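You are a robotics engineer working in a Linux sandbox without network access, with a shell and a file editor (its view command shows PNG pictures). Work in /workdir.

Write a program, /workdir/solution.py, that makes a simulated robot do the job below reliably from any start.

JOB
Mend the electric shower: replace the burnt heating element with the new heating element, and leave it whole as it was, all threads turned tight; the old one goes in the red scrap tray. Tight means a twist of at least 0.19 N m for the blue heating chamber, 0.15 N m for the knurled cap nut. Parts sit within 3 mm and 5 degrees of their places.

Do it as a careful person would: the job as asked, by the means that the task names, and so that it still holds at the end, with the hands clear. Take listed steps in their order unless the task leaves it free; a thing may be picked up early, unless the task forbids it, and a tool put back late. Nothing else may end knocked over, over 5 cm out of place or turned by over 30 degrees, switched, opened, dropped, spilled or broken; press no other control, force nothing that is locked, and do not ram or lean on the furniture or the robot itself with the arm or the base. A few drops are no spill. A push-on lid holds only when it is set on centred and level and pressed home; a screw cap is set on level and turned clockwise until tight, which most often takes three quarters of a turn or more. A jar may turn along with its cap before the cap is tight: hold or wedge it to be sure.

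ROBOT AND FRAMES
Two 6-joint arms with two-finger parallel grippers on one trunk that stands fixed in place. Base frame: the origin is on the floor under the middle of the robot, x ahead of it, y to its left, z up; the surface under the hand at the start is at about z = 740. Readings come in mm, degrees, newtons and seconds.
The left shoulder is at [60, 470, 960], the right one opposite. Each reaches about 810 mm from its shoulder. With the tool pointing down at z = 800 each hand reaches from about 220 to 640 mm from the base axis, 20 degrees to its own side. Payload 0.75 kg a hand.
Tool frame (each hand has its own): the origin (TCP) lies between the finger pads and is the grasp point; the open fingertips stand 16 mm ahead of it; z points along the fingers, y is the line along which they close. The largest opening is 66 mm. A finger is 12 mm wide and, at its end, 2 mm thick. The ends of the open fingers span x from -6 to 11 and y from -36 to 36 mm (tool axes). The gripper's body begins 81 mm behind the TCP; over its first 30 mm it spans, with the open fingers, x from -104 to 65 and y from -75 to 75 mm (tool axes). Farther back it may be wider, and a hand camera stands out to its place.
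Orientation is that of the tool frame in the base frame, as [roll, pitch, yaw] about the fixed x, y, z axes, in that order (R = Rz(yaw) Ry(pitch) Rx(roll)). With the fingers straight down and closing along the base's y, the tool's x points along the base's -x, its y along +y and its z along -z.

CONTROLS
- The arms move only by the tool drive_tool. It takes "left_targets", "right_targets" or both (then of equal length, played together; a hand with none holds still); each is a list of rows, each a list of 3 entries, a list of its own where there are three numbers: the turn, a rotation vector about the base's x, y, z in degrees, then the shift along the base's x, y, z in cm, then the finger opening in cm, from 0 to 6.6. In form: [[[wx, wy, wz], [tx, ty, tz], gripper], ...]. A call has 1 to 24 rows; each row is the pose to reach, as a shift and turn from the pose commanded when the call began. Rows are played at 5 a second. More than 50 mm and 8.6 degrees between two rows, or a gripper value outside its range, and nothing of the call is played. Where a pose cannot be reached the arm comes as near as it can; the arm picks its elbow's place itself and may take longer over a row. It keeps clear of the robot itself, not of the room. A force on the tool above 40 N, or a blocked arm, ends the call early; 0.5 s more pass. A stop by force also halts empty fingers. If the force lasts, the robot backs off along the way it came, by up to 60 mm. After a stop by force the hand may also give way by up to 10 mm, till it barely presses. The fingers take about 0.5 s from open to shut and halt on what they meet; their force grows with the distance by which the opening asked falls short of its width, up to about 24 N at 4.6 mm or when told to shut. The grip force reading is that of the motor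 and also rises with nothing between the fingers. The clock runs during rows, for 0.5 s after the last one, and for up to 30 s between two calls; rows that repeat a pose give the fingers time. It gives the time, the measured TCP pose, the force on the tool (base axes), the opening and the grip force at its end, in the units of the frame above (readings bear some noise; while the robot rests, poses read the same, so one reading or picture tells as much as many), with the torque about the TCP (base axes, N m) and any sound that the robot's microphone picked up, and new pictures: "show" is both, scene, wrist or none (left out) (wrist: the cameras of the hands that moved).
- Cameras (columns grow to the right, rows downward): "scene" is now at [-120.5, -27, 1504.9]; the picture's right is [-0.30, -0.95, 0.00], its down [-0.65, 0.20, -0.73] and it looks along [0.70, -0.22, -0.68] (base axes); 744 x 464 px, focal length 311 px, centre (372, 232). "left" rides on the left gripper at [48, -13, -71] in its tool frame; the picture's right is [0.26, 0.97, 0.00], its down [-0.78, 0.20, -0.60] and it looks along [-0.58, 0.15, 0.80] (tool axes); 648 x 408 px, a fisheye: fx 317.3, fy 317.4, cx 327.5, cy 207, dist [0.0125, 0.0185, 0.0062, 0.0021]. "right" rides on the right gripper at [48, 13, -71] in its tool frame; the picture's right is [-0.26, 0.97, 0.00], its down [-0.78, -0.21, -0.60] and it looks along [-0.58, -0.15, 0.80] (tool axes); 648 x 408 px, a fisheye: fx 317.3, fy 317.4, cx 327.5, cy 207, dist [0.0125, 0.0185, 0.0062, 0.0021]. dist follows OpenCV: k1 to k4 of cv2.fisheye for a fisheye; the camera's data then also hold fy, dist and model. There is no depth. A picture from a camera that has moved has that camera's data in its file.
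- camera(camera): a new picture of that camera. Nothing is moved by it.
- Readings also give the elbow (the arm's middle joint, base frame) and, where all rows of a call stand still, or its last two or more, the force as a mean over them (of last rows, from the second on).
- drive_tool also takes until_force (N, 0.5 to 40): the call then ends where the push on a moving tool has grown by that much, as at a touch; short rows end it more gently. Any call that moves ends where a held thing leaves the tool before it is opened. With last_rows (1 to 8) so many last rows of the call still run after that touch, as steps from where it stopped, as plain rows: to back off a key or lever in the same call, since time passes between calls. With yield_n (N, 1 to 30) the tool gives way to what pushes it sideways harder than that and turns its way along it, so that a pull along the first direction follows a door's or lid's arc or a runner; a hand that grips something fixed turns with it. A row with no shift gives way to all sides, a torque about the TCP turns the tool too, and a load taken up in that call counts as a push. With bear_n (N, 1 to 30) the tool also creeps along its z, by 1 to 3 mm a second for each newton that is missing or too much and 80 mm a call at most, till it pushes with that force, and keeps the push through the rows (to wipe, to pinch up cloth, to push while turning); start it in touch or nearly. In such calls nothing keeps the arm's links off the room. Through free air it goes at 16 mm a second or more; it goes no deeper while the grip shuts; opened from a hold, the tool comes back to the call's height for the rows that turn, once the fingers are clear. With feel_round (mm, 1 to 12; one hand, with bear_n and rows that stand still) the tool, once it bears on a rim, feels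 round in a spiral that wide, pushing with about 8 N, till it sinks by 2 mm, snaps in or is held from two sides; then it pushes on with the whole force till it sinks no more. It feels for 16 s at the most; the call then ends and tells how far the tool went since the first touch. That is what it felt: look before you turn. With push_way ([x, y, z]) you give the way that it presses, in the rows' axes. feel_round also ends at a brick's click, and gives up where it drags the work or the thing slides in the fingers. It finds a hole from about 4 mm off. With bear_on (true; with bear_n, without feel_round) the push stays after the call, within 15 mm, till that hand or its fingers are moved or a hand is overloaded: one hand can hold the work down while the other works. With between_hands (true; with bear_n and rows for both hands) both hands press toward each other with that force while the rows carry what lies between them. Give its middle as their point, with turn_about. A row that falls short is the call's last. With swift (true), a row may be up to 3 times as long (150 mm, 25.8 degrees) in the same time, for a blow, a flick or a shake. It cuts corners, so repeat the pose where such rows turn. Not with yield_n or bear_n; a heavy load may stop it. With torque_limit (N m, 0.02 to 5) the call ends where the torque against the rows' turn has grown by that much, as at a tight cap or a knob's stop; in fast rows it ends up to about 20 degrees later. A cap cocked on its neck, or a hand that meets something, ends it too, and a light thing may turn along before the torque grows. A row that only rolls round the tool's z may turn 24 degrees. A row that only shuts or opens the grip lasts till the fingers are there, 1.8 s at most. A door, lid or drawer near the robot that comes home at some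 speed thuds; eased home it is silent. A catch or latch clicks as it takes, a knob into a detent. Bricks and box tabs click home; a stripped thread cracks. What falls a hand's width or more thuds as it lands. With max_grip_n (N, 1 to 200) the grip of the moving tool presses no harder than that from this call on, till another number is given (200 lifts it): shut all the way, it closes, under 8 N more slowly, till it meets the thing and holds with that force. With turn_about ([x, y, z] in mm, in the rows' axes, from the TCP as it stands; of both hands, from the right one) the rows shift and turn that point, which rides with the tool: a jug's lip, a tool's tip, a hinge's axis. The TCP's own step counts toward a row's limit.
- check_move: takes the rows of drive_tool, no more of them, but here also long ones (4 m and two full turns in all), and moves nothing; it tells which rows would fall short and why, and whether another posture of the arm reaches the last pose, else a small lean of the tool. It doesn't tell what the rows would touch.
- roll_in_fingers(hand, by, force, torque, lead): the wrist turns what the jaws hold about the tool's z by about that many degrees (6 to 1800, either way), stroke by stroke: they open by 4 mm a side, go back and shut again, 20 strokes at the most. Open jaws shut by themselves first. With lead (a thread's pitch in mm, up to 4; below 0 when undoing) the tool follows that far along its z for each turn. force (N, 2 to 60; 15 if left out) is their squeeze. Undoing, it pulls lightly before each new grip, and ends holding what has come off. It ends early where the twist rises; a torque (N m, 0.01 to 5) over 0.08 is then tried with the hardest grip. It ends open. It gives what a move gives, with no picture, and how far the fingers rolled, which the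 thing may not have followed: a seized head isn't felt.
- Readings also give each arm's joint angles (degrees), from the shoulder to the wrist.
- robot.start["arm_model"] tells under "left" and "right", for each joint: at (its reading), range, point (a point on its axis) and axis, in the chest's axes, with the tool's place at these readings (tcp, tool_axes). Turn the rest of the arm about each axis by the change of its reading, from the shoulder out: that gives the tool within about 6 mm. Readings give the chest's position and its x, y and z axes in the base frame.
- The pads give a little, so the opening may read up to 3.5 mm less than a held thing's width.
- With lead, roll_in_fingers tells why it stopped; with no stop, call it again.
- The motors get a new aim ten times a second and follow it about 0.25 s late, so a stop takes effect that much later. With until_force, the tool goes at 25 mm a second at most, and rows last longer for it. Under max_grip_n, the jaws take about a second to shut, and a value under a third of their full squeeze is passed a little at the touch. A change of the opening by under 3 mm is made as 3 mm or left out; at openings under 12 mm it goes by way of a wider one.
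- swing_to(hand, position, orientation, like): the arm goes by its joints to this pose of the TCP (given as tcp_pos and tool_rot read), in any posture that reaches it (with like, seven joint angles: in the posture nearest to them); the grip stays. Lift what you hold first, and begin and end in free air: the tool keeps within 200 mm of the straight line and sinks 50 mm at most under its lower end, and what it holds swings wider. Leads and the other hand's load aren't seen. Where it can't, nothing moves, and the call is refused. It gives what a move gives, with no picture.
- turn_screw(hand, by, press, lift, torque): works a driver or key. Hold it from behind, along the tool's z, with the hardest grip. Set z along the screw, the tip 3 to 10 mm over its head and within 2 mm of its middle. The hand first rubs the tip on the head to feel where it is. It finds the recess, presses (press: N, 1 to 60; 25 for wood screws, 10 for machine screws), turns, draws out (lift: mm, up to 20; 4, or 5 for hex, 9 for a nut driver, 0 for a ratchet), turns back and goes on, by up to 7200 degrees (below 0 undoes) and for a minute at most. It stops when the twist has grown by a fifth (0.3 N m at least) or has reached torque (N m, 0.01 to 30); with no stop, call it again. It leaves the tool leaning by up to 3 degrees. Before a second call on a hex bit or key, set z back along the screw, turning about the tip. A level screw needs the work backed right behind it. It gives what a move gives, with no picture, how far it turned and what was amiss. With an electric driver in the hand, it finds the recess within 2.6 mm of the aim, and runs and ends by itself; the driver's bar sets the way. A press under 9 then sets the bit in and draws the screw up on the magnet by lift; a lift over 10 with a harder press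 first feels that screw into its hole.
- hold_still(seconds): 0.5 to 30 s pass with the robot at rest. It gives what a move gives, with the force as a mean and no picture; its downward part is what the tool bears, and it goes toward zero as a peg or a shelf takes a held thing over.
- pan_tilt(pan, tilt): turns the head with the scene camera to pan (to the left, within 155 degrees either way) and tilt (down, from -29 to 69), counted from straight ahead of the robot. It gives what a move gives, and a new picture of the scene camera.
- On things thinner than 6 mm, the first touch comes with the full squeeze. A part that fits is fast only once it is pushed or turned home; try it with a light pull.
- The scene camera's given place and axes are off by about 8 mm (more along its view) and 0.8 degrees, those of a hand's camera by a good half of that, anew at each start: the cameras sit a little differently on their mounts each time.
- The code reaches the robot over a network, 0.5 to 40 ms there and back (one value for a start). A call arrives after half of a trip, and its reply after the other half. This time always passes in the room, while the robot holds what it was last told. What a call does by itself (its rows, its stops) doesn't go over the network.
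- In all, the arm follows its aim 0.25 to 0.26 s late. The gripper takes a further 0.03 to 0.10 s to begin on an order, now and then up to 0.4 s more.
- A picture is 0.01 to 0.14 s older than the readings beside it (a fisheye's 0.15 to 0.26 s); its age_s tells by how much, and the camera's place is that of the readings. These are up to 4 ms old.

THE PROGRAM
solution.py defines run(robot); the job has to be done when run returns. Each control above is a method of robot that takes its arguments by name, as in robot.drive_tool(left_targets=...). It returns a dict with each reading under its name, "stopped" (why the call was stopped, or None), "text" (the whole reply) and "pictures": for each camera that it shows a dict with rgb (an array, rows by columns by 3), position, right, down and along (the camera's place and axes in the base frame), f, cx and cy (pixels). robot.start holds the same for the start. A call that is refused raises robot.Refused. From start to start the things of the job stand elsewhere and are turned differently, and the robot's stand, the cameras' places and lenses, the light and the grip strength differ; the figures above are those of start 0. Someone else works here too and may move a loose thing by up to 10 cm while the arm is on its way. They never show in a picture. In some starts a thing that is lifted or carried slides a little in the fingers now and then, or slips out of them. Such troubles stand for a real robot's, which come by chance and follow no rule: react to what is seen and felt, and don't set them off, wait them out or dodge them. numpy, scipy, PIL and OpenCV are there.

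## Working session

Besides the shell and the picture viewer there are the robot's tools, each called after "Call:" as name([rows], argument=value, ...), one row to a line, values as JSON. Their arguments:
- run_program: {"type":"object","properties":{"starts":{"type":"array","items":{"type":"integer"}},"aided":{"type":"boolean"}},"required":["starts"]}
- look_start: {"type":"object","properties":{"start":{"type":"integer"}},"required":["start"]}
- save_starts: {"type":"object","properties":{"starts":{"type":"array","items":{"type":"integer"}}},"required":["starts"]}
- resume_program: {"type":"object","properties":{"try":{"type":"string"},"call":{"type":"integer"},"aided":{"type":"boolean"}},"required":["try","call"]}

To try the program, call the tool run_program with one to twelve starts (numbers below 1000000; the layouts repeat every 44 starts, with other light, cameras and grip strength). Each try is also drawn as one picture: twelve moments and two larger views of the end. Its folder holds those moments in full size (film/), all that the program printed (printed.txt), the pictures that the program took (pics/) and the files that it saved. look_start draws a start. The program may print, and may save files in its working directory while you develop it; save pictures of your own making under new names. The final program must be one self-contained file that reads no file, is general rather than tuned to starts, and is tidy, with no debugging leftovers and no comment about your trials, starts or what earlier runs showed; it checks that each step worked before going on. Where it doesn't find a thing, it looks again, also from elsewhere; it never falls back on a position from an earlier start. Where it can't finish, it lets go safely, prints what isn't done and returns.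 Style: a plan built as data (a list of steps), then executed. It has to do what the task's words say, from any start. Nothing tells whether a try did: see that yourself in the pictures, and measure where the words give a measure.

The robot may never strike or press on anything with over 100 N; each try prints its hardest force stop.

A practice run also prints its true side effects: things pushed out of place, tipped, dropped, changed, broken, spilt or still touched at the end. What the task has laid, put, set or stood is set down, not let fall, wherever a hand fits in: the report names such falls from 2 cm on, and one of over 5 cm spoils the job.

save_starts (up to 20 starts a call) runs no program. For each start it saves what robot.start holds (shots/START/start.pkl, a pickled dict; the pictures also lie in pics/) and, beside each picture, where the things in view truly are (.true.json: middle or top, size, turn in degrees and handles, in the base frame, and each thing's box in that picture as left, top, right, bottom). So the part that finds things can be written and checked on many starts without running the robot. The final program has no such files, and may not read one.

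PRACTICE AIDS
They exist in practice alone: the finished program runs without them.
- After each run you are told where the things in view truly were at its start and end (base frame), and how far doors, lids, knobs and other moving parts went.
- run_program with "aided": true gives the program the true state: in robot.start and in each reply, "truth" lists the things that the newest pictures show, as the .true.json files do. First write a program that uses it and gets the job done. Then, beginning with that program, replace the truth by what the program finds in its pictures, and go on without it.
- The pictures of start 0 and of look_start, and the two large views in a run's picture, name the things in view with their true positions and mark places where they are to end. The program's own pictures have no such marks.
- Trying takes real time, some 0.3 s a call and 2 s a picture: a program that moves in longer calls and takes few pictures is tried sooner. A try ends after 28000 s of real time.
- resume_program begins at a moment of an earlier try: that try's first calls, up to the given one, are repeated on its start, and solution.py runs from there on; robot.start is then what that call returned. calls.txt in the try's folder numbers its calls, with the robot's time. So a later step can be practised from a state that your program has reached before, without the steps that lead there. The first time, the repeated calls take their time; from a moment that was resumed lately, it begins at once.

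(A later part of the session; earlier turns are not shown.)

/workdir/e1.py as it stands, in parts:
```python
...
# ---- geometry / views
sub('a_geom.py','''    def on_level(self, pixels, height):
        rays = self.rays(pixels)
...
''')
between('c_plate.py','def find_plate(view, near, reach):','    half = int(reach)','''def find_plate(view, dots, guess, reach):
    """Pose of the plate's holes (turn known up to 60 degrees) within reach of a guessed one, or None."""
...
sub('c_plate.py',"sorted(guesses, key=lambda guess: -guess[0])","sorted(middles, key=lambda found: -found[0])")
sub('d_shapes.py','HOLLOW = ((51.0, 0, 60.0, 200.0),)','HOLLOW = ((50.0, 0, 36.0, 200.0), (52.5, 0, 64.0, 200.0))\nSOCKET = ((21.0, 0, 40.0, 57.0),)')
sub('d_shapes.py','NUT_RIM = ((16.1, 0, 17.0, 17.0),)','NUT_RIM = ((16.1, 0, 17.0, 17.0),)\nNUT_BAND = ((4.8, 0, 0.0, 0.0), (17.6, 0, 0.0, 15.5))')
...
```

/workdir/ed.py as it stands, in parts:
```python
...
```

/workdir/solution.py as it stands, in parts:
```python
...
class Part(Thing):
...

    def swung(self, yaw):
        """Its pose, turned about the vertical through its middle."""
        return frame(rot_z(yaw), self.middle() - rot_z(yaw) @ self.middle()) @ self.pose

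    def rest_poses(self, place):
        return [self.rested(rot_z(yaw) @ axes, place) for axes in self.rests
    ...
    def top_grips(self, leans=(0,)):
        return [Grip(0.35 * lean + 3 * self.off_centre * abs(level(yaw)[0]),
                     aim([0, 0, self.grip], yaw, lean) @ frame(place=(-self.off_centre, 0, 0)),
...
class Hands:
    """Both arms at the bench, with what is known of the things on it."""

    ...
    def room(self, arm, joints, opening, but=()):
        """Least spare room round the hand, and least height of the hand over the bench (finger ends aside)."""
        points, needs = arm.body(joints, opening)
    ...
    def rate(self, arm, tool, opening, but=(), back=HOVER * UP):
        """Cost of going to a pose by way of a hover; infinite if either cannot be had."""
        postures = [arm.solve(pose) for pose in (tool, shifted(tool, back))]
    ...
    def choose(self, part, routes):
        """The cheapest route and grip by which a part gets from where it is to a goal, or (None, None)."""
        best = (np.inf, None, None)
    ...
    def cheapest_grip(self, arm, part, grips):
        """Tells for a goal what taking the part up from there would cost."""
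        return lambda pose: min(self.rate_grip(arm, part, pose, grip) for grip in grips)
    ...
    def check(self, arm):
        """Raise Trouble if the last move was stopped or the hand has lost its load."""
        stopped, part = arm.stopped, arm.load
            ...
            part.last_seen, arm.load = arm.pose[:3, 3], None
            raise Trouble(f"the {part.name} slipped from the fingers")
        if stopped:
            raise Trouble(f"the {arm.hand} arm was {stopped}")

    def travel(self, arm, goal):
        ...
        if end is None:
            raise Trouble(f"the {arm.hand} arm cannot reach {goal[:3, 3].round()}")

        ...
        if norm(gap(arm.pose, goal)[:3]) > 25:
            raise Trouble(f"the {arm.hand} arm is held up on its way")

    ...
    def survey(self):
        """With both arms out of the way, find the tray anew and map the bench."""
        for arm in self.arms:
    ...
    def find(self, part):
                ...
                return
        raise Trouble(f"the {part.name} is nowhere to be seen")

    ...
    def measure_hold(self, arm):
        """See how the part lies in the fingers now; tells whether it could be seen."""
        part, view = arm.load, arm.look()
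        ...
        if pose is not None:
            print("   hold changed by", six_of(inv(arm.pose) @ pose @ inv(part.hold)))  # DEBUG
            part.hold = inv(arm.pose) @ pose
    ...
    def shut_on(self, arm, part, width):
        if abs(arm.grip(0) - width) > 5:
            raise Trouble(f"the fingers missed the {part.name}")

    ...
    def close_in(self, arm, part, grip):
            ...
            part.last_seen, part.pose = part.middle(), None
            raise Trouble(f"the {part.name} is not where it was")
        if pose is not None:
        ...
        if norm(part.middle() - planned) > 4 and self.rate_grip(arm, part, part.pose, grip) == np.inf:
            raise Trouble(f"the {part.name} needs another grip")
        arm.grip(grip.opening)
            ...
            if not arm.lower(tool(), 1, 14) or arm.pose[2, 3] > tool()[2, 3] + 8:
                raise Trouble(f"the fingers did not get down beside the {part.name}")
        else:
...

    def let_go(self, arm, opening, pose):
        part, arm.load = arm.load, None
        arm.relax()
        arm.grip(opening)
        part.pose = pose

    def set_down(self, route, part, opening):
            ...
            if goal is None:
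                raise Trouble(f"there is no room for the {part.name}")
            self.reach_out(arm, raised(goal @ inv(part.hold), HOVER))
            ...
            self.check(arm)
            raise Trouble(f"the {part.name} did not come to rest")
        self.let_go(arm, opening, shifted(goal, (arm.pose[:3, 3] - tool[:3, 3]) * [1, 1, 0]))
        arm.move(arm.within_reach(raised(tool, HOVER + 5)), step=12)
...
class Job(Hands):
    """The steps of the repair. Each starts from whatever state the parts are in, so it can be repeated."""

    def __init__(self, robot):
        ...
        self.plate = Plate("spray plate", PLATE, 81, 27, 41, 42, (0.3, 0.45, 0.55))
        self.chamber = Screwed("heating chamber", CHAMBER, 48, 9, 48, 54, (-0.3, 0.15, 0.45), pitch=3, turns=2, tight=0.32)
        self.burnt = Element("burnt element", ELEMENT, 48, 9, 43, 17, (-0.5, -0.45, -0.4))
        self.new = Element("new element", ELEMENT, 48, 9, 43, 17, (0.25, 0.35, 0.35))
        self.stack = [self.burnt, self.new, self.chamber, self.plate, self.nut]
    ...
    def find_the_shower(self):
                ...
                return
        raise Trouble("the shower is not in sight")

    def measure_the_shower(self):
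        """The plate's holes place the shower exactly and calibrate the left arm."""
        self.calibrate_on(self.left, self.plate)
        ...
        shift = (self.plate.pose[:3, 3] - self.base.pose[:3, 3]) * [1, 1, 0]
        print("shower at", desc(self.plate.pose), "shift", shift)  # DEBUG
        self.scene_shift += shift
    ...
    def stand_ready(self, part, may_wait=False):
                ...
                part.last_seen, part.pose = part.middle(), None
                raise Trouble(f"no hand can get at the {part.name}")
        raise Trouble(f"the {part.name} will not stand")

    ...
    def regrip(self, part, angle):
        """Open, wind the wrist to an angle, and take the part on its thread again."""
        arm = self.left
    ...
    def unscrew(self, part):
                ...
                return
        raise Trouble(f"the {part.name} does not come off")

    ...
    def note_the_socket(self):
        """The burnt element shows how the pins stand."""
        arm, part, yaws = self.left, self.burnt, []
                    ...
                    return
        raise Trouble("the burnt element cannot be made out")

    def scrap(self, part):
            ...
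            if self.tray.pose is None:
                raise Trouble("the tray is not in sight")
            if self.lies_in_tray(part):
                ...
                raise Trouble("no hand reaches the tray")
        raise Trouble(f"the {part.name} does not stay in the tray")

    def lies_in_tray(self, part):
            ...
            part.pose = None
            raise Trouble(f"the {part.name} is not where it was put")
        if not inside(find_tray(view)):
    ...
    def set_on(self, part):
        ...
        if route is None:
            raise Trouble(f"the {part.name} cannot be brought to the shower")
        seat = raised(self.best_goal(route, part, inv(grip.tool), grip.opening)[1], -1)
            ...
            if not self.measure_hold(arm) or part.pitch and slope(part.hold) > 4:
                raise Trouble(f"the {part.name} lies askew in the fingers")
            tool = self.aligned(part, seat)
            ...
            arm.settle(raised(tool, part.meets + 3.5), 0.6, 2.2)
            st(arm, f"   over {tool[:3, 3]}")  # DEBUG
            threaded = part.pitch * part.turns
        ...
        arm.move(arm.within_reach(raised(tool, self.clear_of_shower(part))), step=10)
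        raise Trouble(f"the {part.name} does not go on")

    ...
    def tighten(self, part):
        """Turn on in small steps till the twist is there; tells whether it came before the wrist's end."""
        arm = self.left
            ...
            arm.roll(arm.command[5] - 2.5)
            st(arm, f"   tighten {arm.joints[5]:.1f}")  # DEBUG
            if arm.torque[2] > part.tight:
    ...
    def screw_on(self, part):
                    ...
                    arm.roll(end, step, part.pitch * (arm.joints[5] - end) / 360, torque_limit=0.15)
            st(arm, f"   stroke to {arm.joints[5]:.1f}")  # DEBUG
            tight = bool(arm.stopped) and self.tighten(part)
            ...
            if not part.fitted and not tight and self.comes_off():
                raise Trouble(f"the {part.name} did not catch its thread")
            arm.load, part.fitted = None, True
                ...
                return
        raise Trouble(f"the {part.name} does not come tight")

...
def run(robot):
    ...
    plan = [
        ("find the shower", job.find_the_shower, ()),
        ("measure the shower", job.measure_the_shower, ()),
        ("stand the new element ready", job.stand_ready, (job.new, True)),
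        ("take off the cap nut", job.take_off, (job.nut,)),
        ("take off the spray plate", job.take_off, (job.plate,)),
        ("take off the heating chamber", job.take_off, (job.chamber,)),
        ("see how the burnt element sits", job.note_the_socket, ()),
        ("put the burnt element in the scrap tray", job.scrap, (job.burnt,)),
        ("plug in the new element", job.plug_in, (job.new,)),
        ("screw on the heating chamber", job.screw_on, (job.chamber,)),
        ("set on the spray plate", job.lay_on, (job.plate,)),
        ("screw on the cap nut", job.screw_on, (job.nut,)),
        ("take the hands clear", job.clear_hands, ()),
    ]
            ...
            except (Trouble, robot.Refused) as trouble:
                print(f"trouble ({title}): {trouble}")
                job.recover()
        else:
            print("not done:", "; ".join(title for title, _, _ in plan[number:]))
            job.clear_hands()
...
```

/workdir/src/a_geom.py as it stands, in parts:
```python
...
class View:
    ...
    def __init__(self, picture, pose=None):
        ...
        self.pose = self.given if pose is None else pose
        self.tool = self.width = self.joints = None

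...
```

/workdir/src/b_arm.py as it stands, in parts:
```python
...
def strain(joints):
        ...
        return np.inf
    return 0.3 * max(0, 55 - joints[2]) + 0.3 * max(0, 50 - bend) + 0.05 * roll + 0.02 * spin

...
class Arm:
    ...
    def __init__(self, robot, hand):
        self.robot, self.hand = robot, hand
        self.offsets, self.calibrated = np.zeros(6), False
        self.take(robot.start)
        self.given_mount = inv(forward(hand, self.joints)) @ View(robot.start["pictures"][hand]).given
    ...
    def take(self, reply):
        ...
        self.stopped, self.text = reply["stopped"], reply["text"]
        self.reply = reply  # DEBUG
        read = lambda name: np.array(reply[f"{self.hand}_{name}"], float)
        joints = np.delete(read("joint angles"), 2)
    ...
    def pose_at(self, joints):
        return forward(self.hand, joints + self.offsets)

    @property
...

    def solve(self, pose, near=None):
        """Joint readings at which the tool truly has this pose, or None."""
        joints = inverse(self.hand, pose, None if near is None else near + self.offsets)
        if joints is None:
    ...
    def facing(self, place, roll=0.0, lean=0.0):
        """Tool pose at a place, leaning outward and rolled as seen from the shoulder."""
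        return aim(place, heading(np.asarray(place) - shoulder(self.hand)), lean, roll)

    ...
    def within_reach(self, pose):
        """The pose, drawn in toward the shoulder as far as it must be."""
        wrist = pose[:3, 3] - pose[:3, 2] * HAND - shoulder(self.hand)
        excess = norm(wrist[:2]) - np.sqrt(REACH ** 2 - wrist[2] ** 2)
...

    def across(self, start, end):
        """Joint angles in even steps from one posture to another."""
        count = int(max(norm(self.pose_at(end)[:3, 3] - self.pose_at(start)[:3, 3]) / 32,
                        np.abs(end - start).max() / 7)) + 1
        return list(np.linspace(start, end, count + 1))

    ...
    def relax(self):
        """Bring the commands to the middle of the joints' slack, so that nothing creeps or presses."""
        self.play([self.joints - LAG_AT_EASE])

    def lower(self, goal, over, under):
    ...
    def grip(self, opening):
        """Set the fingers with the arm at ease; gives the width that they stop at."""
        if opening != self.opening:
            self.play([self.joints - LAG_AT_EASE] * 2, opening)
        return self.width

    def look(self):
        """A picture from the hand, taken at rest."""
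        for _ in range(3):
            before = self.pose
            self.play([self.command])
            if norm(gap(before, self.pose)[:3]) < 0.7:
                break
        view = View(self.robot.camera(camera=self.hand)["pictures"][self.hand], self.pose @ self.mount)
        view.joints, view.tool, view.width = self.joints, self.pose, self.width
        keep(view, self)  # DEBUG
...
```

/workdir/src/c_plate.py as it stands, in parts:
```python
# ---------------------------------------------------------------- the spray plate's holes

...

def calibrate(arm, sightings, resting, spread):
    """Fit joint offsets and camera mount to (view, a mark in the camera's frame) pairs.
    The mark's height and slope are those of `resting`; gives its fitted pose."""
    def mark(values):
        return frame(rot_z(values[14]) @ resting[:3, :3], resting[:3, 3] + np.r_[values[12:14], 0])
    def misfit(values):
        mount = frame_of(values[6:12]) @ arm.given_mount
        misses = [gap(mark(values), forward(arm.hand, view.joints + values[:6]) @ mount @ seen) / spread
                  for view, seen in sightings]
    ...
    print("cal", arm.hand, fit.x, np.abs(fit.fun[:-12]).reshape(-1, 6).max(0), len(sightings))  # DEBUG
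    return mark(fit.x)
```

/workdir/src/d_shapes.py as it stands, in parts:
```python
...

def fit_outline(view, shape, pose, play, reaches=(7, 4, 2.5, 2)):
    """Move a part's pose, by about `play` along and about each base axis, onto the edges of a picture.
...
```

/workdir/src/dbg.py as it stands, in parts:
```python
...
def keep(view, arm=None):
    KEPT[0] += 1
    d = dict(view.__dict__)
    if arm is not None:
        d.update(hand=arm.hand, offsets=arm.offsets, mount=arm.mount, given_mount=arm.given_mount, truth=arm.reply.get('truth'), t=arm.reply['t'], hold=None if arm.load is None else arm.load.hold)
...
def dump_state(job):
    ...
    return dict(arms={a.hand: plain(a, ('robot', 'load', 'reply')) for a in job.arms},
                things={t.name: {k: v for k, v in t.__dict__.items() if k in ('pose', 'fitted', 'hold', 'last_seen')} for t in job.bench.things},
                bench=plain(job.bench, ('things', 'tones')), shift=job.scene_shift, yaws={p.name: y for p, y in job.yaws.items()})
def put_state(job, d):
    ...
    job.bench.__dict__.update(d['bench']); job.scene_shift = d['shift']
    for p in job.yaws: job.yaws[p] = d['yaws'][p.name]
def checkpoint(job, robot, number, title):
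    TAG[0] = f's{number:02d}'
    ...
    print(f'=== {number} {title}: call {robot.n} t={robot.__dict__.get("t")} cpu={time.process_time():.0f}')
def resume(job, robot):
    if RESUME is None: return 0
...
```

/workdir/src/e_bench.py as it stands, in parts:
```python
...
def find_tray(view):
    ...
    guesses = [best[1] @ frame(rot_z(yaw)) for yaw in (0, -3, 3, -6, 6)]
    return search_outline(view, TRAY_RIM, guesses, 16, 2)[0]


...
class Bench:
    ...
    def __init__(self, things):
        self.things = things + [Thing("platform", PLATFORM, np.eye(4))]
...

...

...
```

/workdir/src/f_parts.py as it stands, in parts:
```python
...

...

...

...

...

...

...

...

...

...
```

```bash
cd /workdir && cat > e2.py <<'E'
from ed import *
between('d_shapes.py','def fit_outline(view,',None,'''def edges_near(view, pixels, across, reach):
    """The likeliest edge within reach of each pixel, seen across the expected one, and how clear it is."""
    steps = np.arange(-reach, reach + 0.01, 0.25)
    places = pixels[:, None] + across[:, None] * steps[:, None]
    change = sample(view.tones, places + 0.6 * across[:, None]) - sample(view.tones, places - 0.6 * across[:, None])
    strength = norm(change, axis=-1)
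    peaks = strength * (strength == ndimage.maximum_filter1d(strength, 5, axis=1))
    peaks[:, [0, -1]] = 0
    best = np.arange(len(pixels)), (np.sqrt(peaks) * np.exp(-(steps / reach) ** 2)).argmax(1)
    return places[best], np.minimum(peaks[best] / 0.12, 1)


def fit_outline(views, shape, pose, play, reaches=(7, 4, 2.5, 2)):
    """Move a part's pose, by about `play` along and about each base axis, onto the edges of some pictures.

    Gives the share of the outline that lies on an edge, and the pose."""
    middle, six = carry(pose, [0, 0, shape[-1][3] * 0.7]), np.zeros(6)
    play = np.maximum(play, 1e-3)

    def moved(values):
        return frame(turn(values[3:]) @ pose[:3, :3], middle + values[:3] + turn(values[3:]) @ (pose[:3, 3] - middle))

    def misses(values):
        now = moved(values)
        return np.concatenate([((view.pixels(carry(now, points)) - found) * across).sum(1)
                               for view, points, across, found, _ in matches])

    def misfit(scaled):
        miss = misses(scaled * play)
        return np.r_[weight * miss / np.sqrt(1 + (miss / (0.3 * reach)) ** 2), 2 * scaled]

    for reach in reaches:
        matches = []
        for view in views:
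            points, ways = outline(shape, view, moved(six))
            if len(points) < 20:
                return 0.0, pose
            pixels, across = drawn(view, moved(six), points, ways)
            matches.append((view, points, across, *edges_near(view, pixels, across, reach)))
        weight = np.concatenate([match[-1] for match in matches])
        six = least_squares(misfit, six / play, max_nfev=15).x * play
    return float(np.mean((np.abs(misses(six)) < 1.0) & (weight > 0.3))), moved(six)

''')
sub('e_bench.py','fit_outline(view, shape,','fit_outline([view], shape,')
sub('f_parts.py','''    def sight(self, view, guesses, reach, play, least=LIKELY):
        """The pose near one of the guesses that a view bears out best, with that guess; or (None, None)."""''','''    def sight(self, views, guesses, reach, play, least=LIKELY):
        """The pose near one of the guesses that some views bear out best, with that guess; or (None, None)."""''')
sub('f_parts.py','''            near = search_outline(view, edges, alike, reach, 1.5 if reach < 40 else 2.5) if reach else alike
            fits += [fit_outline(view, edges, guess, play) + (guess,) for guess in near[:4]]
        fits = sorted((fit for fit in fits if self.plausible(view, fit[1])), key=lambda fit: -fit[0])''','''            for view in views:
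                near = search_outline(view, edges, alike, reach, 1.5 if reach < 40 else 2.5) if reach else alike
                fits += [fit_outline(views, edges, guess, play) + (guess,) for guess in near[:4]]
        fits = sorted((fit for fit in fits if self.plausible(views[0], fit[1])), key=lambda fit: -fit[0])''')
sub('f_parts.py','self.sight(view, guesses','self.sight([view], guesses',2)
sub('f_parts.py','''    def sight(self, view, guesses, reach, play, least=LIKELY):
        """The plate is known by its holes, which repeat every 60 degrees."""
        dots = dark_dots(view.rgb)
        for guess in guesses[:1] + [guess for guess in guesses[3::3] if guess[2, 2] > 0.3]:
            holes = find_plate(view, dots, guess @ self.holes, reach + 10)
            if holes is not None:
                print("   sight", self.name, desc(holes @ inv(self.holes)))  # DEBUG
                return holes @ inv(self.holes), guess
        return None, None
''','''    def sight(self, views, guesses, reach, play, least=LIKELY):
        """The plate is known by its holes, which repeat every 60 degrees."""
        for view in views:
            dots = dark_dots(view.rgb)
            for guess in (guess for guess in guesses[::3] if guess[2, 2] > 0.3):
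                holes = find_plate(view, dots, guess @ self.holes, reach + 10)
                if holes is not None:
                    yaw = heading(holes[:3, :3].T @ guess[:3, 0])
                    pose = holes @ frame(rot_z(yaw - wrap(yaw, 60))) @ inv(self.holes)
                    print("   sight", self.name, desc(pose))  # DEBUG
                    return pose, guess
        return None, None
''')
E
python3 e2.py; cat > t7.py <<'E'
from tools import *
import time
P=dict(nut=Nut('nut',NUT,0),plate=Plate('plate',PLATE,0),chamber=Chamber('chamber',CHAMBER,0),element=Element('burnt element',ELEMENT,0))
def tr(v,n):
    for t in v.truth or []:
        if n in t['name']: return t
ims=[]
for s in map(int,sys.argv[2:]):
    axis=pickle.load(open(f'runs/020_start{s}/state_02.pkl','rb'))['things']['shower']['pose'][:3,3]
    for kind in ('chamber','element','plate'):
        vs=lvs(f'runs/020_start{s}/v*_{kind}.pkl')[2:5]
        if len(vs)<3: continue
        part=P[kind if sys.argv[1]=='same' else sys.argv[1]]
        t=tr(vs[0],{'element':'burnt'}.get(kind,kind))
        for pair in ([vs[0],vs[2]],):
            c=np.array(t['centre'],float); t0=time.time()
            print(s,kind,'true',c,t.get('tilt'))
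            pose=part.sight(pair,part.tumbled_poses(axis+(part.seat+part.length/2)*UP),50,[3,3,7,10,10,10],0)[0]
            print('      ->',None if pose is None else (part.middle(pose), np.degrees(np.arccos(np.clip(pose[2,2],-1,1))).round()),round(time.time()-t0,1))
            if pose is not None: ims+=[fitdraw(v,part.edges(pose),pose,k=1.35,h=100,label=f"{s} {os.path.basename(v.file)[:4]} {t.get('tilt')}") for v in pair]
grid(ims,6)
E
python3 t7.py same 3 11 24 25 27 4 7 15 2>&1 | cut -c1-170 | sed 's/np.float64//; s/array//'
```

```text
3 element true [469.  91. 820.] 0
   sight burnt element [(0.84, 1.0), (0.82, 1.0), (0.81, 1.0), (0.58, 1.0), (0.41, 1.0)] p[452.7   70.36 796.24] z[-0.  0.  1.] yaw88.1
      -> (([452.66,  70.42, 819.24]), (0.0)) 9.4
11 element true [389.  40. 811.] 0
   sight burnt element [(0.81, 1.0), (0.79, 1.0), (0.69, 1.0), (0.67, 1.0), (0.57, 1.0)] p[382.61  36.25 788.07] z[-0.01  0.    1.  ] yaw107.8
      -> (([382.48,  36.26, 811.07]), (0.0)) 10.5
24 element true [432.  95. 814.] 28
   sight burnt element [(0.69, 0.91), (0.64, 0.98), (0.61, 0.92), (0.56, 0.94), (0.54, 0.91)] p[441.73  95.68 792.73] z[-0.39 -0.14  0.91] yaw-63.1
      -> (([432.78,  92.35, 813.65]), (25.0)) 11.0
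25 element true [392. 140. 799.] 96
   sight burnt element [(0.75, -0.07), (0.73, -0.08), (0.71, -0.09), (0.64, -0.08), (0.64, -0.08)] p[399.04 160.31 799.95] z[ 0.1  -0.99 -0.07] yaw4.9
      -> (([401.3 , 137.47, 798.35]), (94.0)) 11.5
27 element true [430.  58. 820.] 0
   sight burnt element [(0.83, 1.0), (0.83, 1.0), (0.83, 1.0), (0.83, 1.0), (0.83, 1.0)] p[430.29  57.47 796.24] z[-0.01  0.    1.  ] yaw90.2
      -> (([430.06,  57.56, 819.24]), (1.0)) 10.1
4 chamber true [396. 145. 836.] 56
   sight chamber [(0.76, 0.54), (0.76, 0.54), (0.76, 0.54), (0.75, 0.54), (0.75, 0.54)] p[426.34 147.32 814.95] z[-0.84 -0.01  0.54] yaw177.9
      -> (([392.65, 147.03, 836.79]), (57.0)) 7.6
7 chamber true [408. 126. 840.] 57
   sight chamber [(0.82, 0.53), (0.81, 0.53), (0.8, 0.53), (0.64, 0.58), (0.5, 0.65)] p[424.89  92.51 818.12] z[-0.35  0.77  0.53] yaw118.8
      -> (([410.78, 123.57, 839.29]), (58.0)) 7.3
15 chamber true [425. 145. 834.] 0
   sight chamber [(0.76, 1.0), (0.76, 1.0), (0.75, 1.0), (0.75, 1.0), (0.69, 1.0)] p[418.57 132.87 793.23] z[-0.  0.  1.] yaw-0.2
      -> (([418.49, 132.94, 833.38]), (0.0)) 7.6
```

View /workdir/m.png

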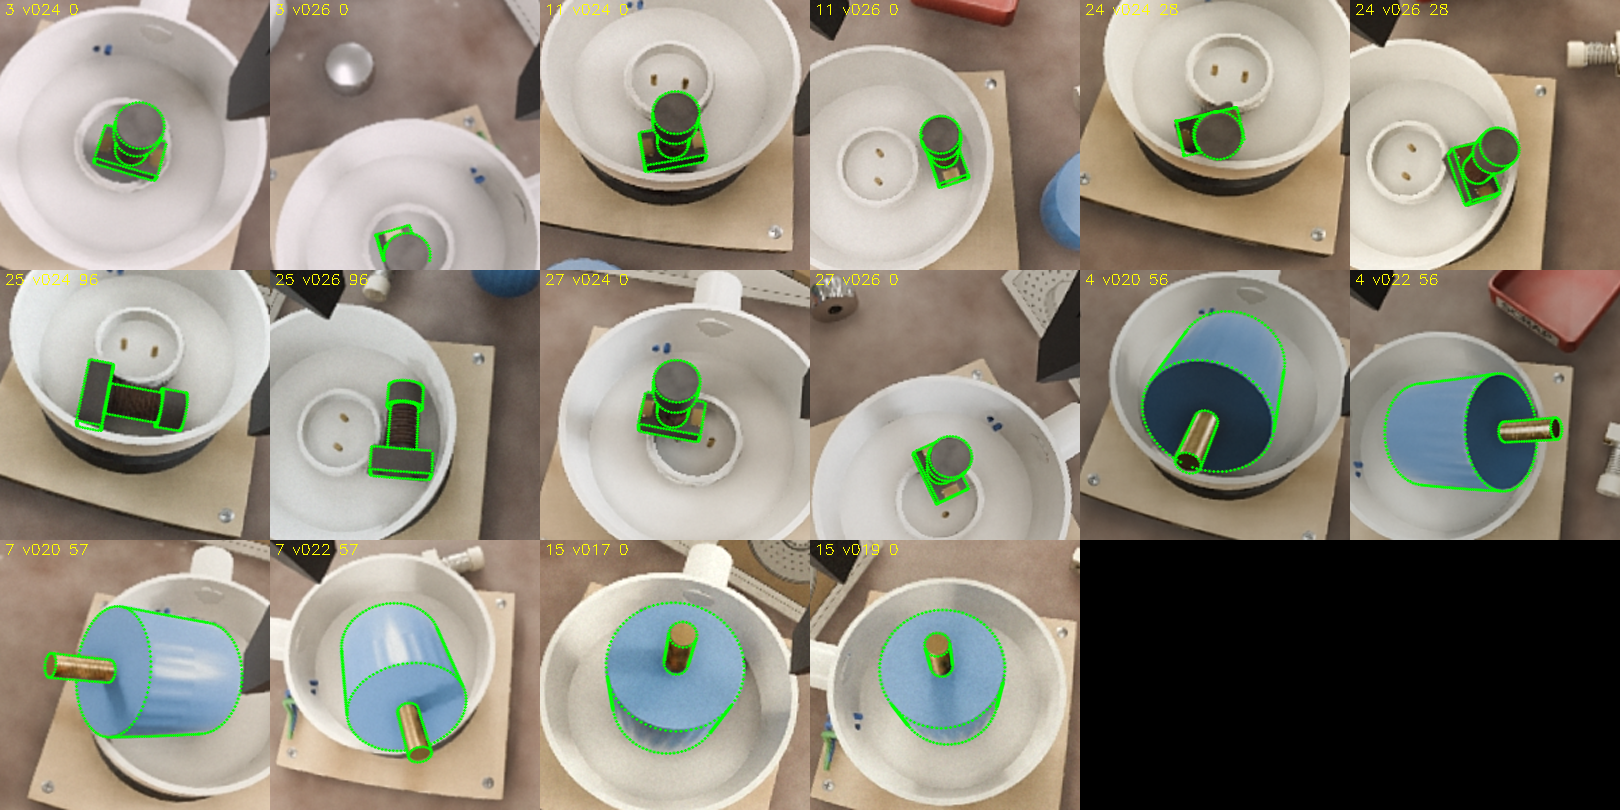

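```bash
cd /workdir && (python3 t7.py nut 26 4 25 | grep sight; python3 t7.py plate 4 25 | grep -v true) 2>&1 | cut -c1-170 & (cd /workdir; python3 t7.py element 4 15 26 | grep sight;  python3 t7.py chamber 25 26 11| grep sight) | cut -c1-170; wait
```

```text
   sight nut [(0.54, 0.01), (0.5, 0.01), (0.49, -0.01), (0.44, 0.65), (0.37, 0.65)] p[453.93   2.91 880.93] z[0.19 0.98 0.01] yaw79.3
   sight nut [(0.45, 1.0), (0.39, 0.5), (0.37, 0.43), (0.35, 0.86), (0.34, 0.49)] p[368.98 145.47 870.41] z[0.07 0.02 1.  ] yaw-0.0
   sight nut [(0.6, -0.03), (0.6, -0.03), (0.56, -0.03), (0.5, 0.03), (0.47, 1.0)] p[471.32 103.25 859.23] z[ 0.14  0.99 -0.03] yaw-99.0
Traceback (most recent call last):
  File "/workdir/t7.py", line 21, in <module>
    grid(ims,6)
    ~~~~^^^^^^^
  File "/workdir/tools.py", line 42, in grid
    H=max(i.shape[0] for i in ims);W=max(i.shape[1] for i in ims)
ValueError: max() iterable argument is empty
      -> None 1.7
      -> None 2.2
   sight burnt element [(0.39, 0.92), (0.37, 0.73), (0.37, 0.78), (0.37, 0.9), (0.37, 0.48)] p[375.56 139.29 777.56] z[0.05 0.39 0.92] yaw80.6
   sight burnt element [(0.35, 0.43), (0.3, 0.39), (0.29, 0.51), (0.29, 0.03), (0.28, 0.73)] p[439.07 137.27 789.07] z[ 0.89 -0.13  0.43] yaw-3.3
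   sight burnt element [(0.32, 0.73), (0.3, 0.81), (0.28, 0.68), (0.27, -0.07), (0.27, 0.78)] p[487.53   7.05 805.84] z[-0.46  0.5   0.73] yaw-132.8
   sight chamber [(0.35, 0.89), (0.34, -0.01), (0.32, 0.9), (0.32, -0.03), (0.32, 1.0)] p[411.12 135.95 791.12] z[-0.21  0.4   0.89] yaw120.0
   sight chamber [(0.42, 0.91), (0.39, 0.89), (0.36, 0.9), (0.36, 0.91), (0.35, 0.9)] p[418.89  36.06 777.28] z[-0.41 -0.07  0.91] yaw-160.4
   sight chamber [(0.36, 0.72), (0.32, 1.0), (0.3, 0.99), (0.3, 0.62), (0.29, 1.0)] p[410.4   78.92 808.34] z[0.67 0.18 0.72] yaw21.0
```

```bash
cd /workdir && cat > e3.py <<'E'
from ed import *
# ---- parts
sub('f_parts.py',"LIKELY, SURE = 0.42, 0.56  # shares of an outline that have to lie on edges","LIKELY, SURE = 0.42, 0.56  # shares of an outline that lie on edges")
sub('f_parts.py',"    leans, off_centre = (0, 15, 30, 45), 0.0\n","    tilts, lifts = (25, 45, 65, 90), (0, -11, 11)\n    leans, off_centre = (0, 15, 30, 45), 0.0\n")
sub('f_parts.py',"for tilt in (25, 45, 65, 90) for yaw","for tilt in self.tilts for yaw")
sub('f_parts.py',"middle + height * UP) for axes in attitudes for height in (0, -11, 11)]","middle + lift * UP) for axes in attitudes for lift in self.lifts]")
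sub('f_parts.py',"    rests = (STANDING, LYING, UPSIDE_DOWN)\n","    rests, tilts = (STANDING, LYING, UPSIDE_DOWN), (20, 40)\n")
sub('f_parts.py',"    leans = (0, 10, 20)\n","    tilts, lifts, leans = (20, 40, 55), (0, 22), (0, 10, 20)\n")
sub('f_parts.py',"for guess in (guess for guess in guesses[::3] if guess[2, 2] > 0.3):","for guess in guesses:")
sub('f_parts.py',"0.35 * min(lean, 45)","0.35 * lean")
sub('f_parts.py',"    def rested(self, axes, place):",'''    def swung(self, yaw):
        """Its pose, turned about the vertical through its middle."""
        return self.centred(rot_z(yaw) @ self.pose[:3, :3], self.middle())

    def rested(self, axes, place):''')
sub('f_parts.py',"        self.opening = min(self.width + 20, OPEN)\n","        self.grip, self.opening = self.waist + self.back, min(self.width + 20, OPEN)\n")
# ---- arm
between('b_arm.py','    return 0.3 * max(0, 55 - joints[2])','\n\n\n','''    near_end = max(0, 37 - joints[2]) + max(0, bend - 108) + 0.5 * max(0, roll - 95)
    return near_end + 0.3 * max(0, 55 - joints[2]) + 0.3 * max(0, 50 - bend) + 0.05 * roll + 0.02 * spin''')
sub('b_arm.py',"        self.offsets, self.calibrated = np.zeros(6), False\n","        self.offsets, self.stand, self.calibrated = np.zeros(6), np.eye(4), False\n        self.snapped = False\n")
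sub('b_arm.py',"        self.reply = reply  # DEBUG\n","        self.snapped |= \"snap\" in self.text\n        self.reply = reply  # DEBUG\n")
sub('b_arm.py',"        return forward(self.hand, joints + self.offsets)\n","        return self.stand @ forward(self.hand, joints + self.offsets)\n")
sub('b_arm.py',"    def solve(self, pose, near=None):",'''    @property
    def shoulder(self):
        return carry(self.stand, shoulder(self.hand))

    def solve(self, pose, near=None):''')
sub('b_arm.py',"inverse(self.hand, pose, None if","inverse(self.hand, inv(self.stand) @ pose, None if")
sub('b_arm.py',"heading(np.asarray(place) - shoulder(self.hand))","heading(place - self.shoulder)")
sub('b_arm.py',"pose[:3, 2] * HAND - shoulder(self.hand)","pose[:3, 2] * HAND - self.shoulder")
sub('b_arm.py',"    def across(self, start, end):",'''    def tucked(self, joints):
        """A posture high up near the shoulder, with the waist and the last joint as in the given one."""
        return self.solve(self.wound(self.shoulder + 270 * level(SIDE[self.hand] * joints[0]) + 100 * UP, joints[5]), joints)

    def across(self, start, end):''')
sub('b_arm.py','"""Joint angles in even steps from one posture to another."""','"""Joint angles in even steps after one posture, up to another."""')
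sub('b_arm.py',"return list(np.linspace(start, end, count + 1))","return list(np.linspace(start, end, count + 1))[1:]")
sub('b_arm.py',"        self.play([self.joints - LAG_AT_EASE])\n","        self.play(self.paced([self.joints - LAG_AT_EASE]))\n")
between('b_arm.py',"        if opening != self.opening:\n","        return self.width\n",'''        for _ in range(3):
            if opening == self.opening and not self.stopped:
                break
            if np.abs(self.joints - LAG_AT_EASE - self.command).max() > 1.3:
                self.relax()
            self.play([self.joints - LAG_AT_EASE] * 2, opening)
''')
# ---- calibration
between('c_plate.py','def calibrate(arm, sightings, resting, spread):','    def mark(values)','''def calibrate(arm, sightings, resting):
    """Fit joint offsets and camera mount to (view, the holes in the camera's frame) pairs.

    The holes' height and slope are those of `resting`; gives their fitted pose."""
    spread = (0.3, 0.3, 0.3, 0.15, 0.15, 0.1)

''')
sub('c_plate.py',"def mark(values)","def holes(values)")
sub('c_plate.py',"gap(mark(values)","gap(holes(values)")
sub('c_plate.py',"return mark(fit.x)","return holes(fit.x)")
# ---- bench
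sub('e_bench.py',"    return search_outline(view, TRAY_RIM, guesses, 16, 2)[0]\n",'''    return (search_outline(view, TRAY_RIM, guesses, 16, 2) + guesses)[0]


def sight_tray(view, pose):
    """Pose of the tray as a hand's camera shows its rim, or None."""
    for reach, yaws in ((30, (0, -4, 4)), (105, range(-24, 25, 4))):
        for guess in search_outline(view, TRAY_RIM, [pose @ frame(rot_z(yaw)) for yaw in yaws], reach, 2.5)[:2]:
            quality, seen = fit_outline([view], TRAY_RIM, guess, [4, 4, 1, 0.3, 0.3, 4])
            floor = view.pixels(carry(seen, rims([(35, 20, 14, 14)])))
            print("   tray rim", round(quality, 2), desc(seen), is_red(sample(view.tones, floor)).mean())  # DEBUG
            if quality > 0.6 and is_red(sample(view.tones, floor)).mean() > 0.3:
                return frame(rot_z(heading(seen[:, 0])), np.r_[seen[:2, 3], BENCH])
    return None
''')
sub('e_bench.py',"        self.bare = self.odd = self.hidden = self.tones = None\n","        self.first_view = self.view = self.tones = self.bare = self.odd = self.hidden = None\n")
sub('e_bench.py',"        tones, shown = plan_view(view, BENCH)\n        things","        self.view, self.first_view = view, self.first_view or view\n        tones, shown = plan_view(view, BENCH)\n        things")
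between('e_bench.py',"    def forget(self, place, radius):",None,'''    def explain(self, place, radius):
        """An odd patch has turned out to be a known thing."""
        self.read(self.view)
        self.heights[norm(CELLS - place[:2], axis=2) < radius] = 0

    def shun(self, place):
        """A place that looked bare has turned out to be no bench."""
        self.bare[norm(CELLS - place[:2], axis=2) < 50] = False

    def spots(self, radius, near, but):
        """Free (cost, place) pairs for a thing of this radius, the cheapest first: roomy ones near a place."""
        places = on_cells(BENCH)[::9, ::9][self.bare[::9, ::9]]
        room = np.min([depth_of(self.bare)[cell_of(places)]]
                      + [self.room(places + height * UP, but) for height in (5, 50)], axis=0) - radius
        costs = norm(places - near, axis=1) / 15 + 0.7 * np.maximum(0, 40 - room)
        return [(costs[i] - costs.min(), places[i]) for i in np.argsort(costs) if room[i] > 8]

    def patches(self, part, near):
        """Where odd patches suggest a part, the likeliest first; for a lost one, only those that are new."""
        odd, radius, eye = self.odd, max(part.radius, part.length / 2), self.view.pose[:3, 3]
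        if part.last_seen is not None:
            change = self.view.tones - self.first_view.tones
            odd = odd & (norm(sample(change - np.median(change, (0, 1)), self.view.pixels(on_cells(BENCH))), axis=2) > 0.15)
        amount = mean_over(odd, 0, radius)
        places = peaks_of(amount - mean_over(odd, radius + 4, radius + 12), 0.12, 2 * radius)
        cells = cell_of(places)
        off_tone = mean_over(self.tones * odd[..., None], 0, radius)[cells] / amount[cells][:, None] - part.tone
        costs = (norm(off_tone, axis=1) + 4 * np.abs(off_tone @ RED) + norm(places - near[:2], axis=1) / 500
                 - mean_over(self.bare, radius + 6, radius + 20)[cells])
        print("patches", [(p, round(float(c), 2), t) for c, p, t in sorted(zip(costs, places, off_tone), key=lambda x: x[0])[:3]])  # DEBUG
        places = places + (eye[:2] - places) * part.half_high / (eye[2] - BENCH)
        return [np.r_[place, BENCH] for place in places[np.argsort(costs)]]

    def blind_spots(self, near):
        """Places that known things hide from the head camera, the nearest to a place first."""
        places = on_cells(BENCH)[::25, ::25][(self.hidden & (depth_of(~self.bare) < 70))[::25, ::25]]
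        return sorted(places[self.room(places + 20 * UP) > 3], key=lambda place: norm(place - near))


''')
sub('f_parts.py',"        self.bulk = np.vstack","        self.half_high = min(self.radius, self.length / 2)\n        self.bulk = np.vstack")
E
python3 e3.py && cat > src/g_hands.py <<'E'
# ---------------------------------------------------------------- finding, taking and setting down

# A way to move a part: by which arm and grips, to stand or lie, in the tray or not, and what a goal costs later on.
Route = namedtuple("Route", "cost arm grips standing to_tray later", defaults=(False, None))
HOVER = 30.0
FLATTEST = -0.45  # upward part of the tool's z


def cheapest(options):
    return min(options, key=lambda option: option[0])


class Hands:
    """Both arms at the bench, with what is known of the things on it."""

    def __init__(self, robot, parts):
        self.robot, self.parts = robot, parts
        self.left, self.right = self.arms = Arm(robot, "left"), Arm(robot, "right")
        self.base, self.socket = Thing("shower", BASE, hollow=HOLLOW), Thing("socket", SOCKET)
        self.tray = Thing("tray", TRAY, hollow=TRAY_HOLLOW)
        self.bench = Bench([self.base, self.socket, self.tray] + parts)
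        self.scene_shift = np.zeros(3)

    def seat_of(self, part):
        return frame(rot_z(part.yaw), self.base.pose[:3, 3] + part.seat * UP)

    def over_shower(self, part, pose):
        return norm((part.middle(pose) - self.base.pose[:3, 3])[:2]) < BASE[-1][0] + part.radius

    def above_shower(self):
        """The height that clears the shower and all that is fitted to it."""
        return BENCH + 10 + max([BASE[-1][3]] + [part.seat + part.length for part in self.parts if part.fitted])

    # ---- planning

    def room(self, arm, joints, opening, but=()):
        """Least spare room round the hand, and least height of the hand over the bench (finger ends aside)."""
        points, needs = arm.body(joints, opening)
        return (self.bench.room(points, but) - needs).min(), (points[24:, 2] - needs[24:]).min() - BENCH

    def rate(self, arm, tool, opening, but=(), back=HOVER * UP):
        """Cost of going to a pose by way of a hover; infinite if either cannot be had."""
        postures = [arm.solve(pose) if pose[2, 2] < FLATTEST else None for pose in (tool, shifted(tool, back))]
        if any(joints is None or strain(joints) == np.inf for joints in postures):
            return np.inf
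        room, height = self.room(arm, postures[0], opening, but)
        if min(room + 2, height) >= 0:
            room = min(room, self.room(arm, postures[1], opening, but)[0])
        if min(room + 2, height) < 0:
            return np.inf
        return strain(postures[0]) + 2 * max(0, 10 - room) + 15 * max(0, -room) + max(0, 10 - height)

    def rate_grip(self, arm, part, pose, grip):
        tool = pose @ grip.tool
        return grip.cost + 40 * abs(tool[2, 1]) + self.rate(arm, tool, grip.opening, [part], -HOVER * tool[:3, 2])

    def cheapest_grip(self, arm, part, grips):
        """Tells for a goal what taking the part up from there would cost."""
        return lambda pose: min((self.rate_grip(arm, part, pose, grip) for grip in grips), default=np.inf)

    def spots_for(self, route, part):
        if not route.to_tray:
            radius = part.radius if route.standing else max(part.radius, part.length / 2) + 5
            return self.bench.spots(radius, self.base.pose[:3, 3], [part])
        places = [(0.25 * abs(x) + 0.6 * abs(y), (x, y, TRAY_FLOOR)) for x in (0, -15, 15, -30, 30) for y in (0, -13, 13)
                  if route.standing or abs(x) + 2 * abs(y) < 20]
        return [(cost, carry(self.tray.pose, place)) for cost, place in sorted(places)]

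    def best_goal(self, route, part, hold, opening):
        """The cheapest (cost, pose) goal of a route for a part that is held so; the cost is infinite without one."""
        arm, axes, best = route.arm, part.attitude(route.standing, hold), (np.inf, None)
        poses = [part.rested(rot_z(yaw) @ axes, np.zeros(3)) for yaw in range(0, 360, 20)]
        for (cost, spot), pose in product(self.spots_for(route, part), poses):
            pose = shifted(pose, spot)
            tool = pose @ inv(hold)
            if cost + 10 > best[0] or tool[2, 2] > FLATTEST:
                break
            cost += self.rate(arm, tool, opening, [part])
            if cost < best[0] and arm.load:
                cost += abs(arm.solve(tool)[5] - arm.joints[5]) / 25
            if cost < best[0] and route.later:
                cost += route.later(pose)
            best = cheapest([best, (cost, pose)])
        return best

    def choose(self, part, routes):
        """The cheapest route and grip by which a part gets from where it is to a goal, or (None, None)."""
        best = (np.inf, None, None)
        for route in routes:
            tried = set()
            for cost, grip in sorted(((route.cost + self.rate_grip(route.arm, part, part.pose, grip), grip)
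                                      for grip in route.grips), key=lambda option: option[0]):
                if cost + 8 >= best[0]:
                    break
                hold = inv(grip.tool)
                slant = tuple(np.round(part.attitude(route.standing, hold)[2] @ grip.tool[:3, :3], 1))
                if slant not in tried:
                    tried.add(slant)
                    best = cheapest([best, (cost + self.best_goal(route, part, hold, grip.opening)[0], route, grip)])
        print("   choose", part.name, round(best[0], 1), best[1] and (best[1].arm.hand, best[1].cost, desc(part.pose @ best[2].tool), best[2].opening))  # DEBUG
        return best[1:]

    def clearance(self, arm, joints):
        """Least room round the hand and its load, the bench included."""
        pose, room = arm.pose_at(joints), self.room(arm, joints, arm.width // 6 * 6 + 6)[0]
        points = carry(pose, hand_points(OPEN)[:8, :3])
        if arm.load:
            points = np.vstack([points, carry(pose @ arm.load.hold, arm.load.bulk)])
            room = min(room, self.bench.room(points[8:]).min())
        return min(room, points[:, 2].min() - BENCH)

    def way_to(self, arm, end):
        """Joint angles that lead up as far as needed, across (if need be near the shoulder), and down to a posture.

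        Near an end beside something tall, the room that this end has is enough."""
        ends = [(joints, arm.pose_at(joints)[:3, 3]) for joints in (arm.joints, end)]
        rooms = [(place[:2], self.clearance(arm, arm.upward(joints, place[2] + 100)[-1]) - 2) for joints, place in ends]

        def clear(joints):
            place = arm.pose_at(joints)[:2, 3]
            return self.clearance(arm, joints) > min(margin, *(room + 0.2 * norm(place - at) for at, room in rooms))

        for margin, tucked in product((17, 8, 2), (False, True)):
            for height in np.arange(min(1090, *(place[2] for _, place in ends)), 1100, 20):
                up, down = arm.upward(arm.joints, height), arm.upward(end, height)[::-1]
                stations = [up[-1]] + [arm.tucked(joints) for joints in (up[-1], down[0]) if tucked] + [down[0]]
                legs = [(start, stop, arm.across(start, stop)) for start, stop in zip(stations, stations[1:])]
                if all(clear(joints) for start, stop, leg in legs for joints in np.linspace(start, stop, 2 * len(leg) + 1)):
                    if margin < 17 or tucked: print("   way", margin, tucked, height)  # DEBUG
                    return up[1:] + [joints for _, _, leg in legs for joints in leg] + down[1:]
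        raise Trouble(f"the {arm.hand} arm has no clear way")

    # ---- moving

    def check(self, arm):
        """Raise Trouble if the last move was stopped or the hand has lost its load."""
        stopped, part = arm.stopped, arm.load
        if stopped:
            arm.relax()
        if part and arm.width < 6:
            arm.load = None
            part.lose(arm.pose @ part.hold)
            raise Trouble(f"the {part.name} slipped from the fingers")
        if stopped:
            raise Trouble(f"the {arm.hand} arm was {stopped}")

    def move(self, arm, goal, **options):
        arm.move(arm.within_reach(goal), **options)
        self.check(arm)

    def travel(self, arm, goal):
        end = arm.solve(goal)
        if end is None:
            raise Trouble(f"the {arm.hand} arm cannot reach {goal[:3, 3].round()}")
        arm.follow(self.way_to(arm, end))
        self.check(arm)
        for limit in (4, 8, 8):
            if norm(gap(arm.pose, goal)[:3]) > limit:
                self.move(arm, goal)
        if norm(gap(arm.pose, goal)[:3]) > 25:
            raise Trouble(f"the {arm.hand} arm is held up on its way")

    def park(self, arm):
        pose = arm.facing(arm.shoulder + [260, 0, 120])
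        if norm(gap(arm.pose, pose)[:3]) > 20:
            self.travel(arm, pose)

    def reach_out(self, arm, goal):
        self.park(self.right if arm is self.left else self.left)
        self.travel(arm, arm.within_reach(goal))

    # ---- looking

    def scene(self, reply):
        view = View(reply["pictures"]["scene"])
        view.pose = shifted(view.given, self.scene_shift)
        keep(view)  # DEBUG
        return view

    def survey(self):
        """With both arms out of the way, find the tray anew and map the bench."""
        for arm in self.arms:
            self.park(arm)
        view = self.scene(self.robot.camera(camera="scene"))
        self.tray.pose = find_tray(view)
        self.bench.read(view)

    def view_of(self, part, place, arms, unlike=None):
        """Picture of a place from a hand with a clear line of sight, not from the side of an earlier one; or None."""
        options = [(np.inf, None, None)]
        for arm, away, lean, roll in product(arms, (95, 135), (0, 15, 30, 45), range(-135, 136, 45)):
            tool = arm.facing(place, roll, lean) @ frame(place=(25, 0, -away))
            eye, cost = (tool @ arm.mount)[:3, 3], self.rate(arm, tool, OPEN, back=0 * UP)
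            if cost < np.inf and (unlike is None or unit(eye - place) @ unit(unlike.pose[:3, 3] - place) < 0.88):
                cost += 3 * max(0, 20 - self.bench.room(np.linspace(place, eye, 12)[4:], [part]).min())
                cost += 0.3 * (lean + away) + 15 * (arm is self.right) + norm(gap(arm.pose, tool)[3:]) / 30
                options.append((cost, arm, tool))
        _, arm, tool = cheapest(options)
        if arm is None:
            return None
        self.reach_out(arm, tool)
        arm.grip(OPEN)
        return arm.look()

    def second_view(self, part, place, view):
        """A view together with one from another side, if that can be had."""
        other = self.view_of(part, place, [view.arm], view)
        return [view] if other is None else [view, other]

    def look_for(self, part, place, reach, on_level=True):
        """Look closely at a place, on a level or not. If the part is there, note its pose and give the picture."""
        middle = place + on_level * (part.half_high + 5) * UP
        view = self.view_of(part, middle, self.arms)
        if view is None:
            return None
        guesses, pose, sure = part.rest_poses(place) * on_level, None, view.arm.calibrated
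        if on_level:
            pose = part.sight_at_rest(view, guesses, reach + 18 * (not sure), 1 if sure else 3, SURE)
        if pose is None:
            views = self.second_view(part, middle, view)
            pose = part.sight(views, guesses + part.tumbled_poses(middle), max(reach, 40), [3, 3, 7, 10, 10, 10],
                              SURE - 0.06 * (len(views) - 1))[0]
        loose = [other for other in self.parts if other.pose is not None and not other.fitted]
        if pose is None or any(norm(other.middle() - part.middle(pose)) < 14 for other in loose):
            return None
        part.pose = pose
        return view

    def find(self, part):
        """Find a part: at patches that the head camera shows, on the shower, and where the bench is hidden."""
        self.survey()
        seat, lost = self.seat_of(part), part.last_seen is not None
        near = part.last_seen if lost else seat[:3, 3]
        looks = [(place, 18) for place in self.bench.patches(part, near)[:3]]
        if lost and all(other.seat < part.seat for other in self.parts if other.fitted):
            looks.append((part.middle(seat), 50, False))
        if lost and not self.over_shower(part, frame(place=near)):
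            looks.append((np.r_[near[:2], BENCH], 36))
        for look in looks + [(place, 36) for place in self.bench.blind_spots(near)[:6]]:
            if self.look_for(part, *look):
                break
        else:
            raise Trouble(f"the {part.name} is nowhere to be seen")
        off = part.pose[:3, 3] - seat[:3, 3]
        if part.pitch and norm(off[:2]) < 4 and off[2] < part.meets + 3 and part.pose[2, 2] > 0.99:
            part.pose, part.fitted = raised(seat, max(0, off[2])), True
        self.bench.explain(part.middle(), max(part.radius, part.length / 2) + 16)

    def measure_hold(self, arm):
        """See how the part lies in the fingers now; tells whether it could be seen."""
        part, view = arm.load, arm.look()
        self.check(arm)
        pose = part.sight([view], [arm.pose @ part.hold], 0, [2, 2, 2, 3, 3, 4])[0]
        if pose is None:
            pads = np.array([2.5, 0, 7])
            slid = [raised(arm.pose @ frame(rot_y(angle), pads - rot_y(angle) @ pads) @ part.hold, -drop)
                    for drop in (0, -3, 3, 6, 9) for angle in range(-24, 25, 6)]
            pose = part.sight([view], slid, 6, [2, 2, 2, 3, 3, 4])[0]
        if pose is not None:
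            print("   hold changed by", gap(arm.pose @ part.hold, pose))  # DEBUG
            part.hold = inv(arm.pose) @ pose
        return pose is not None

    def place_tray(self, view):
        """Note where a hand's picture shows the tray; tells whether it did."""
        pose = sight_tray(view, self.tray.pose)
        if pose is not None:
            self.tray.pose = pose
        return pose is not None

    # ---- taking and setting down

    def shut_on(self, arm, part, width):
        if abs(arm.grip(0) - width) > 5:
            part.lose()
            raise Trouble(f"the fingers missed the {part.name}")

    def come_down(self, arm, goal, *tolerances):
        """Bring the open fingers down round a part; a touch is fine only at the very end."""
        arm.move(goal, step=5, until_force=12)
        if arm.stopped and norm(gap(arm.pose, goal)[:3]) < 4:
            arm.relax()
        else:
            self.check(arm)
            arm.settle(goal, *tolerances)

    def take_hold(self, arm, part):
        """The gripped part goes with the hand from now on."""
        part.hold, part.pose, part.fitted, arm.load = inv(arm.pose) @ part.pose, None, False, part

    def pick_up(self, arm, part, grip):
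        """Bring the open fingers round a part, looking at it again on the way; shut them and lift."""
        def tool(back=0.0):
            return arm.within_reach(part.pose @ grip.tool @ frame(place=(0, 0, -back)))

        planned = part.middle()
        self.reach_out(arm, tool(HOVER))
        pose = part.sight_at_rest(arm.look(), [part.swung(yaw) for yaw in (0, -8, 8)[:len(part.yaws)]], 21, 1)
        if pose is not None:
            part.pose = pose
        elif not part.fitted:
            part.lose()
            raise Trouble(f"the {part.name} is not where it was")
        if norm(part.middle() - planned) > 4:
            if self.rate_grip(arm, part, part.pose, grip) == np.inf:
                raise Trouble(f"the {part.name} needs another grip")
            self.move(arm, tool(HOVER), step=12)
        arm.grip(grip.opening)
        if grip.low:
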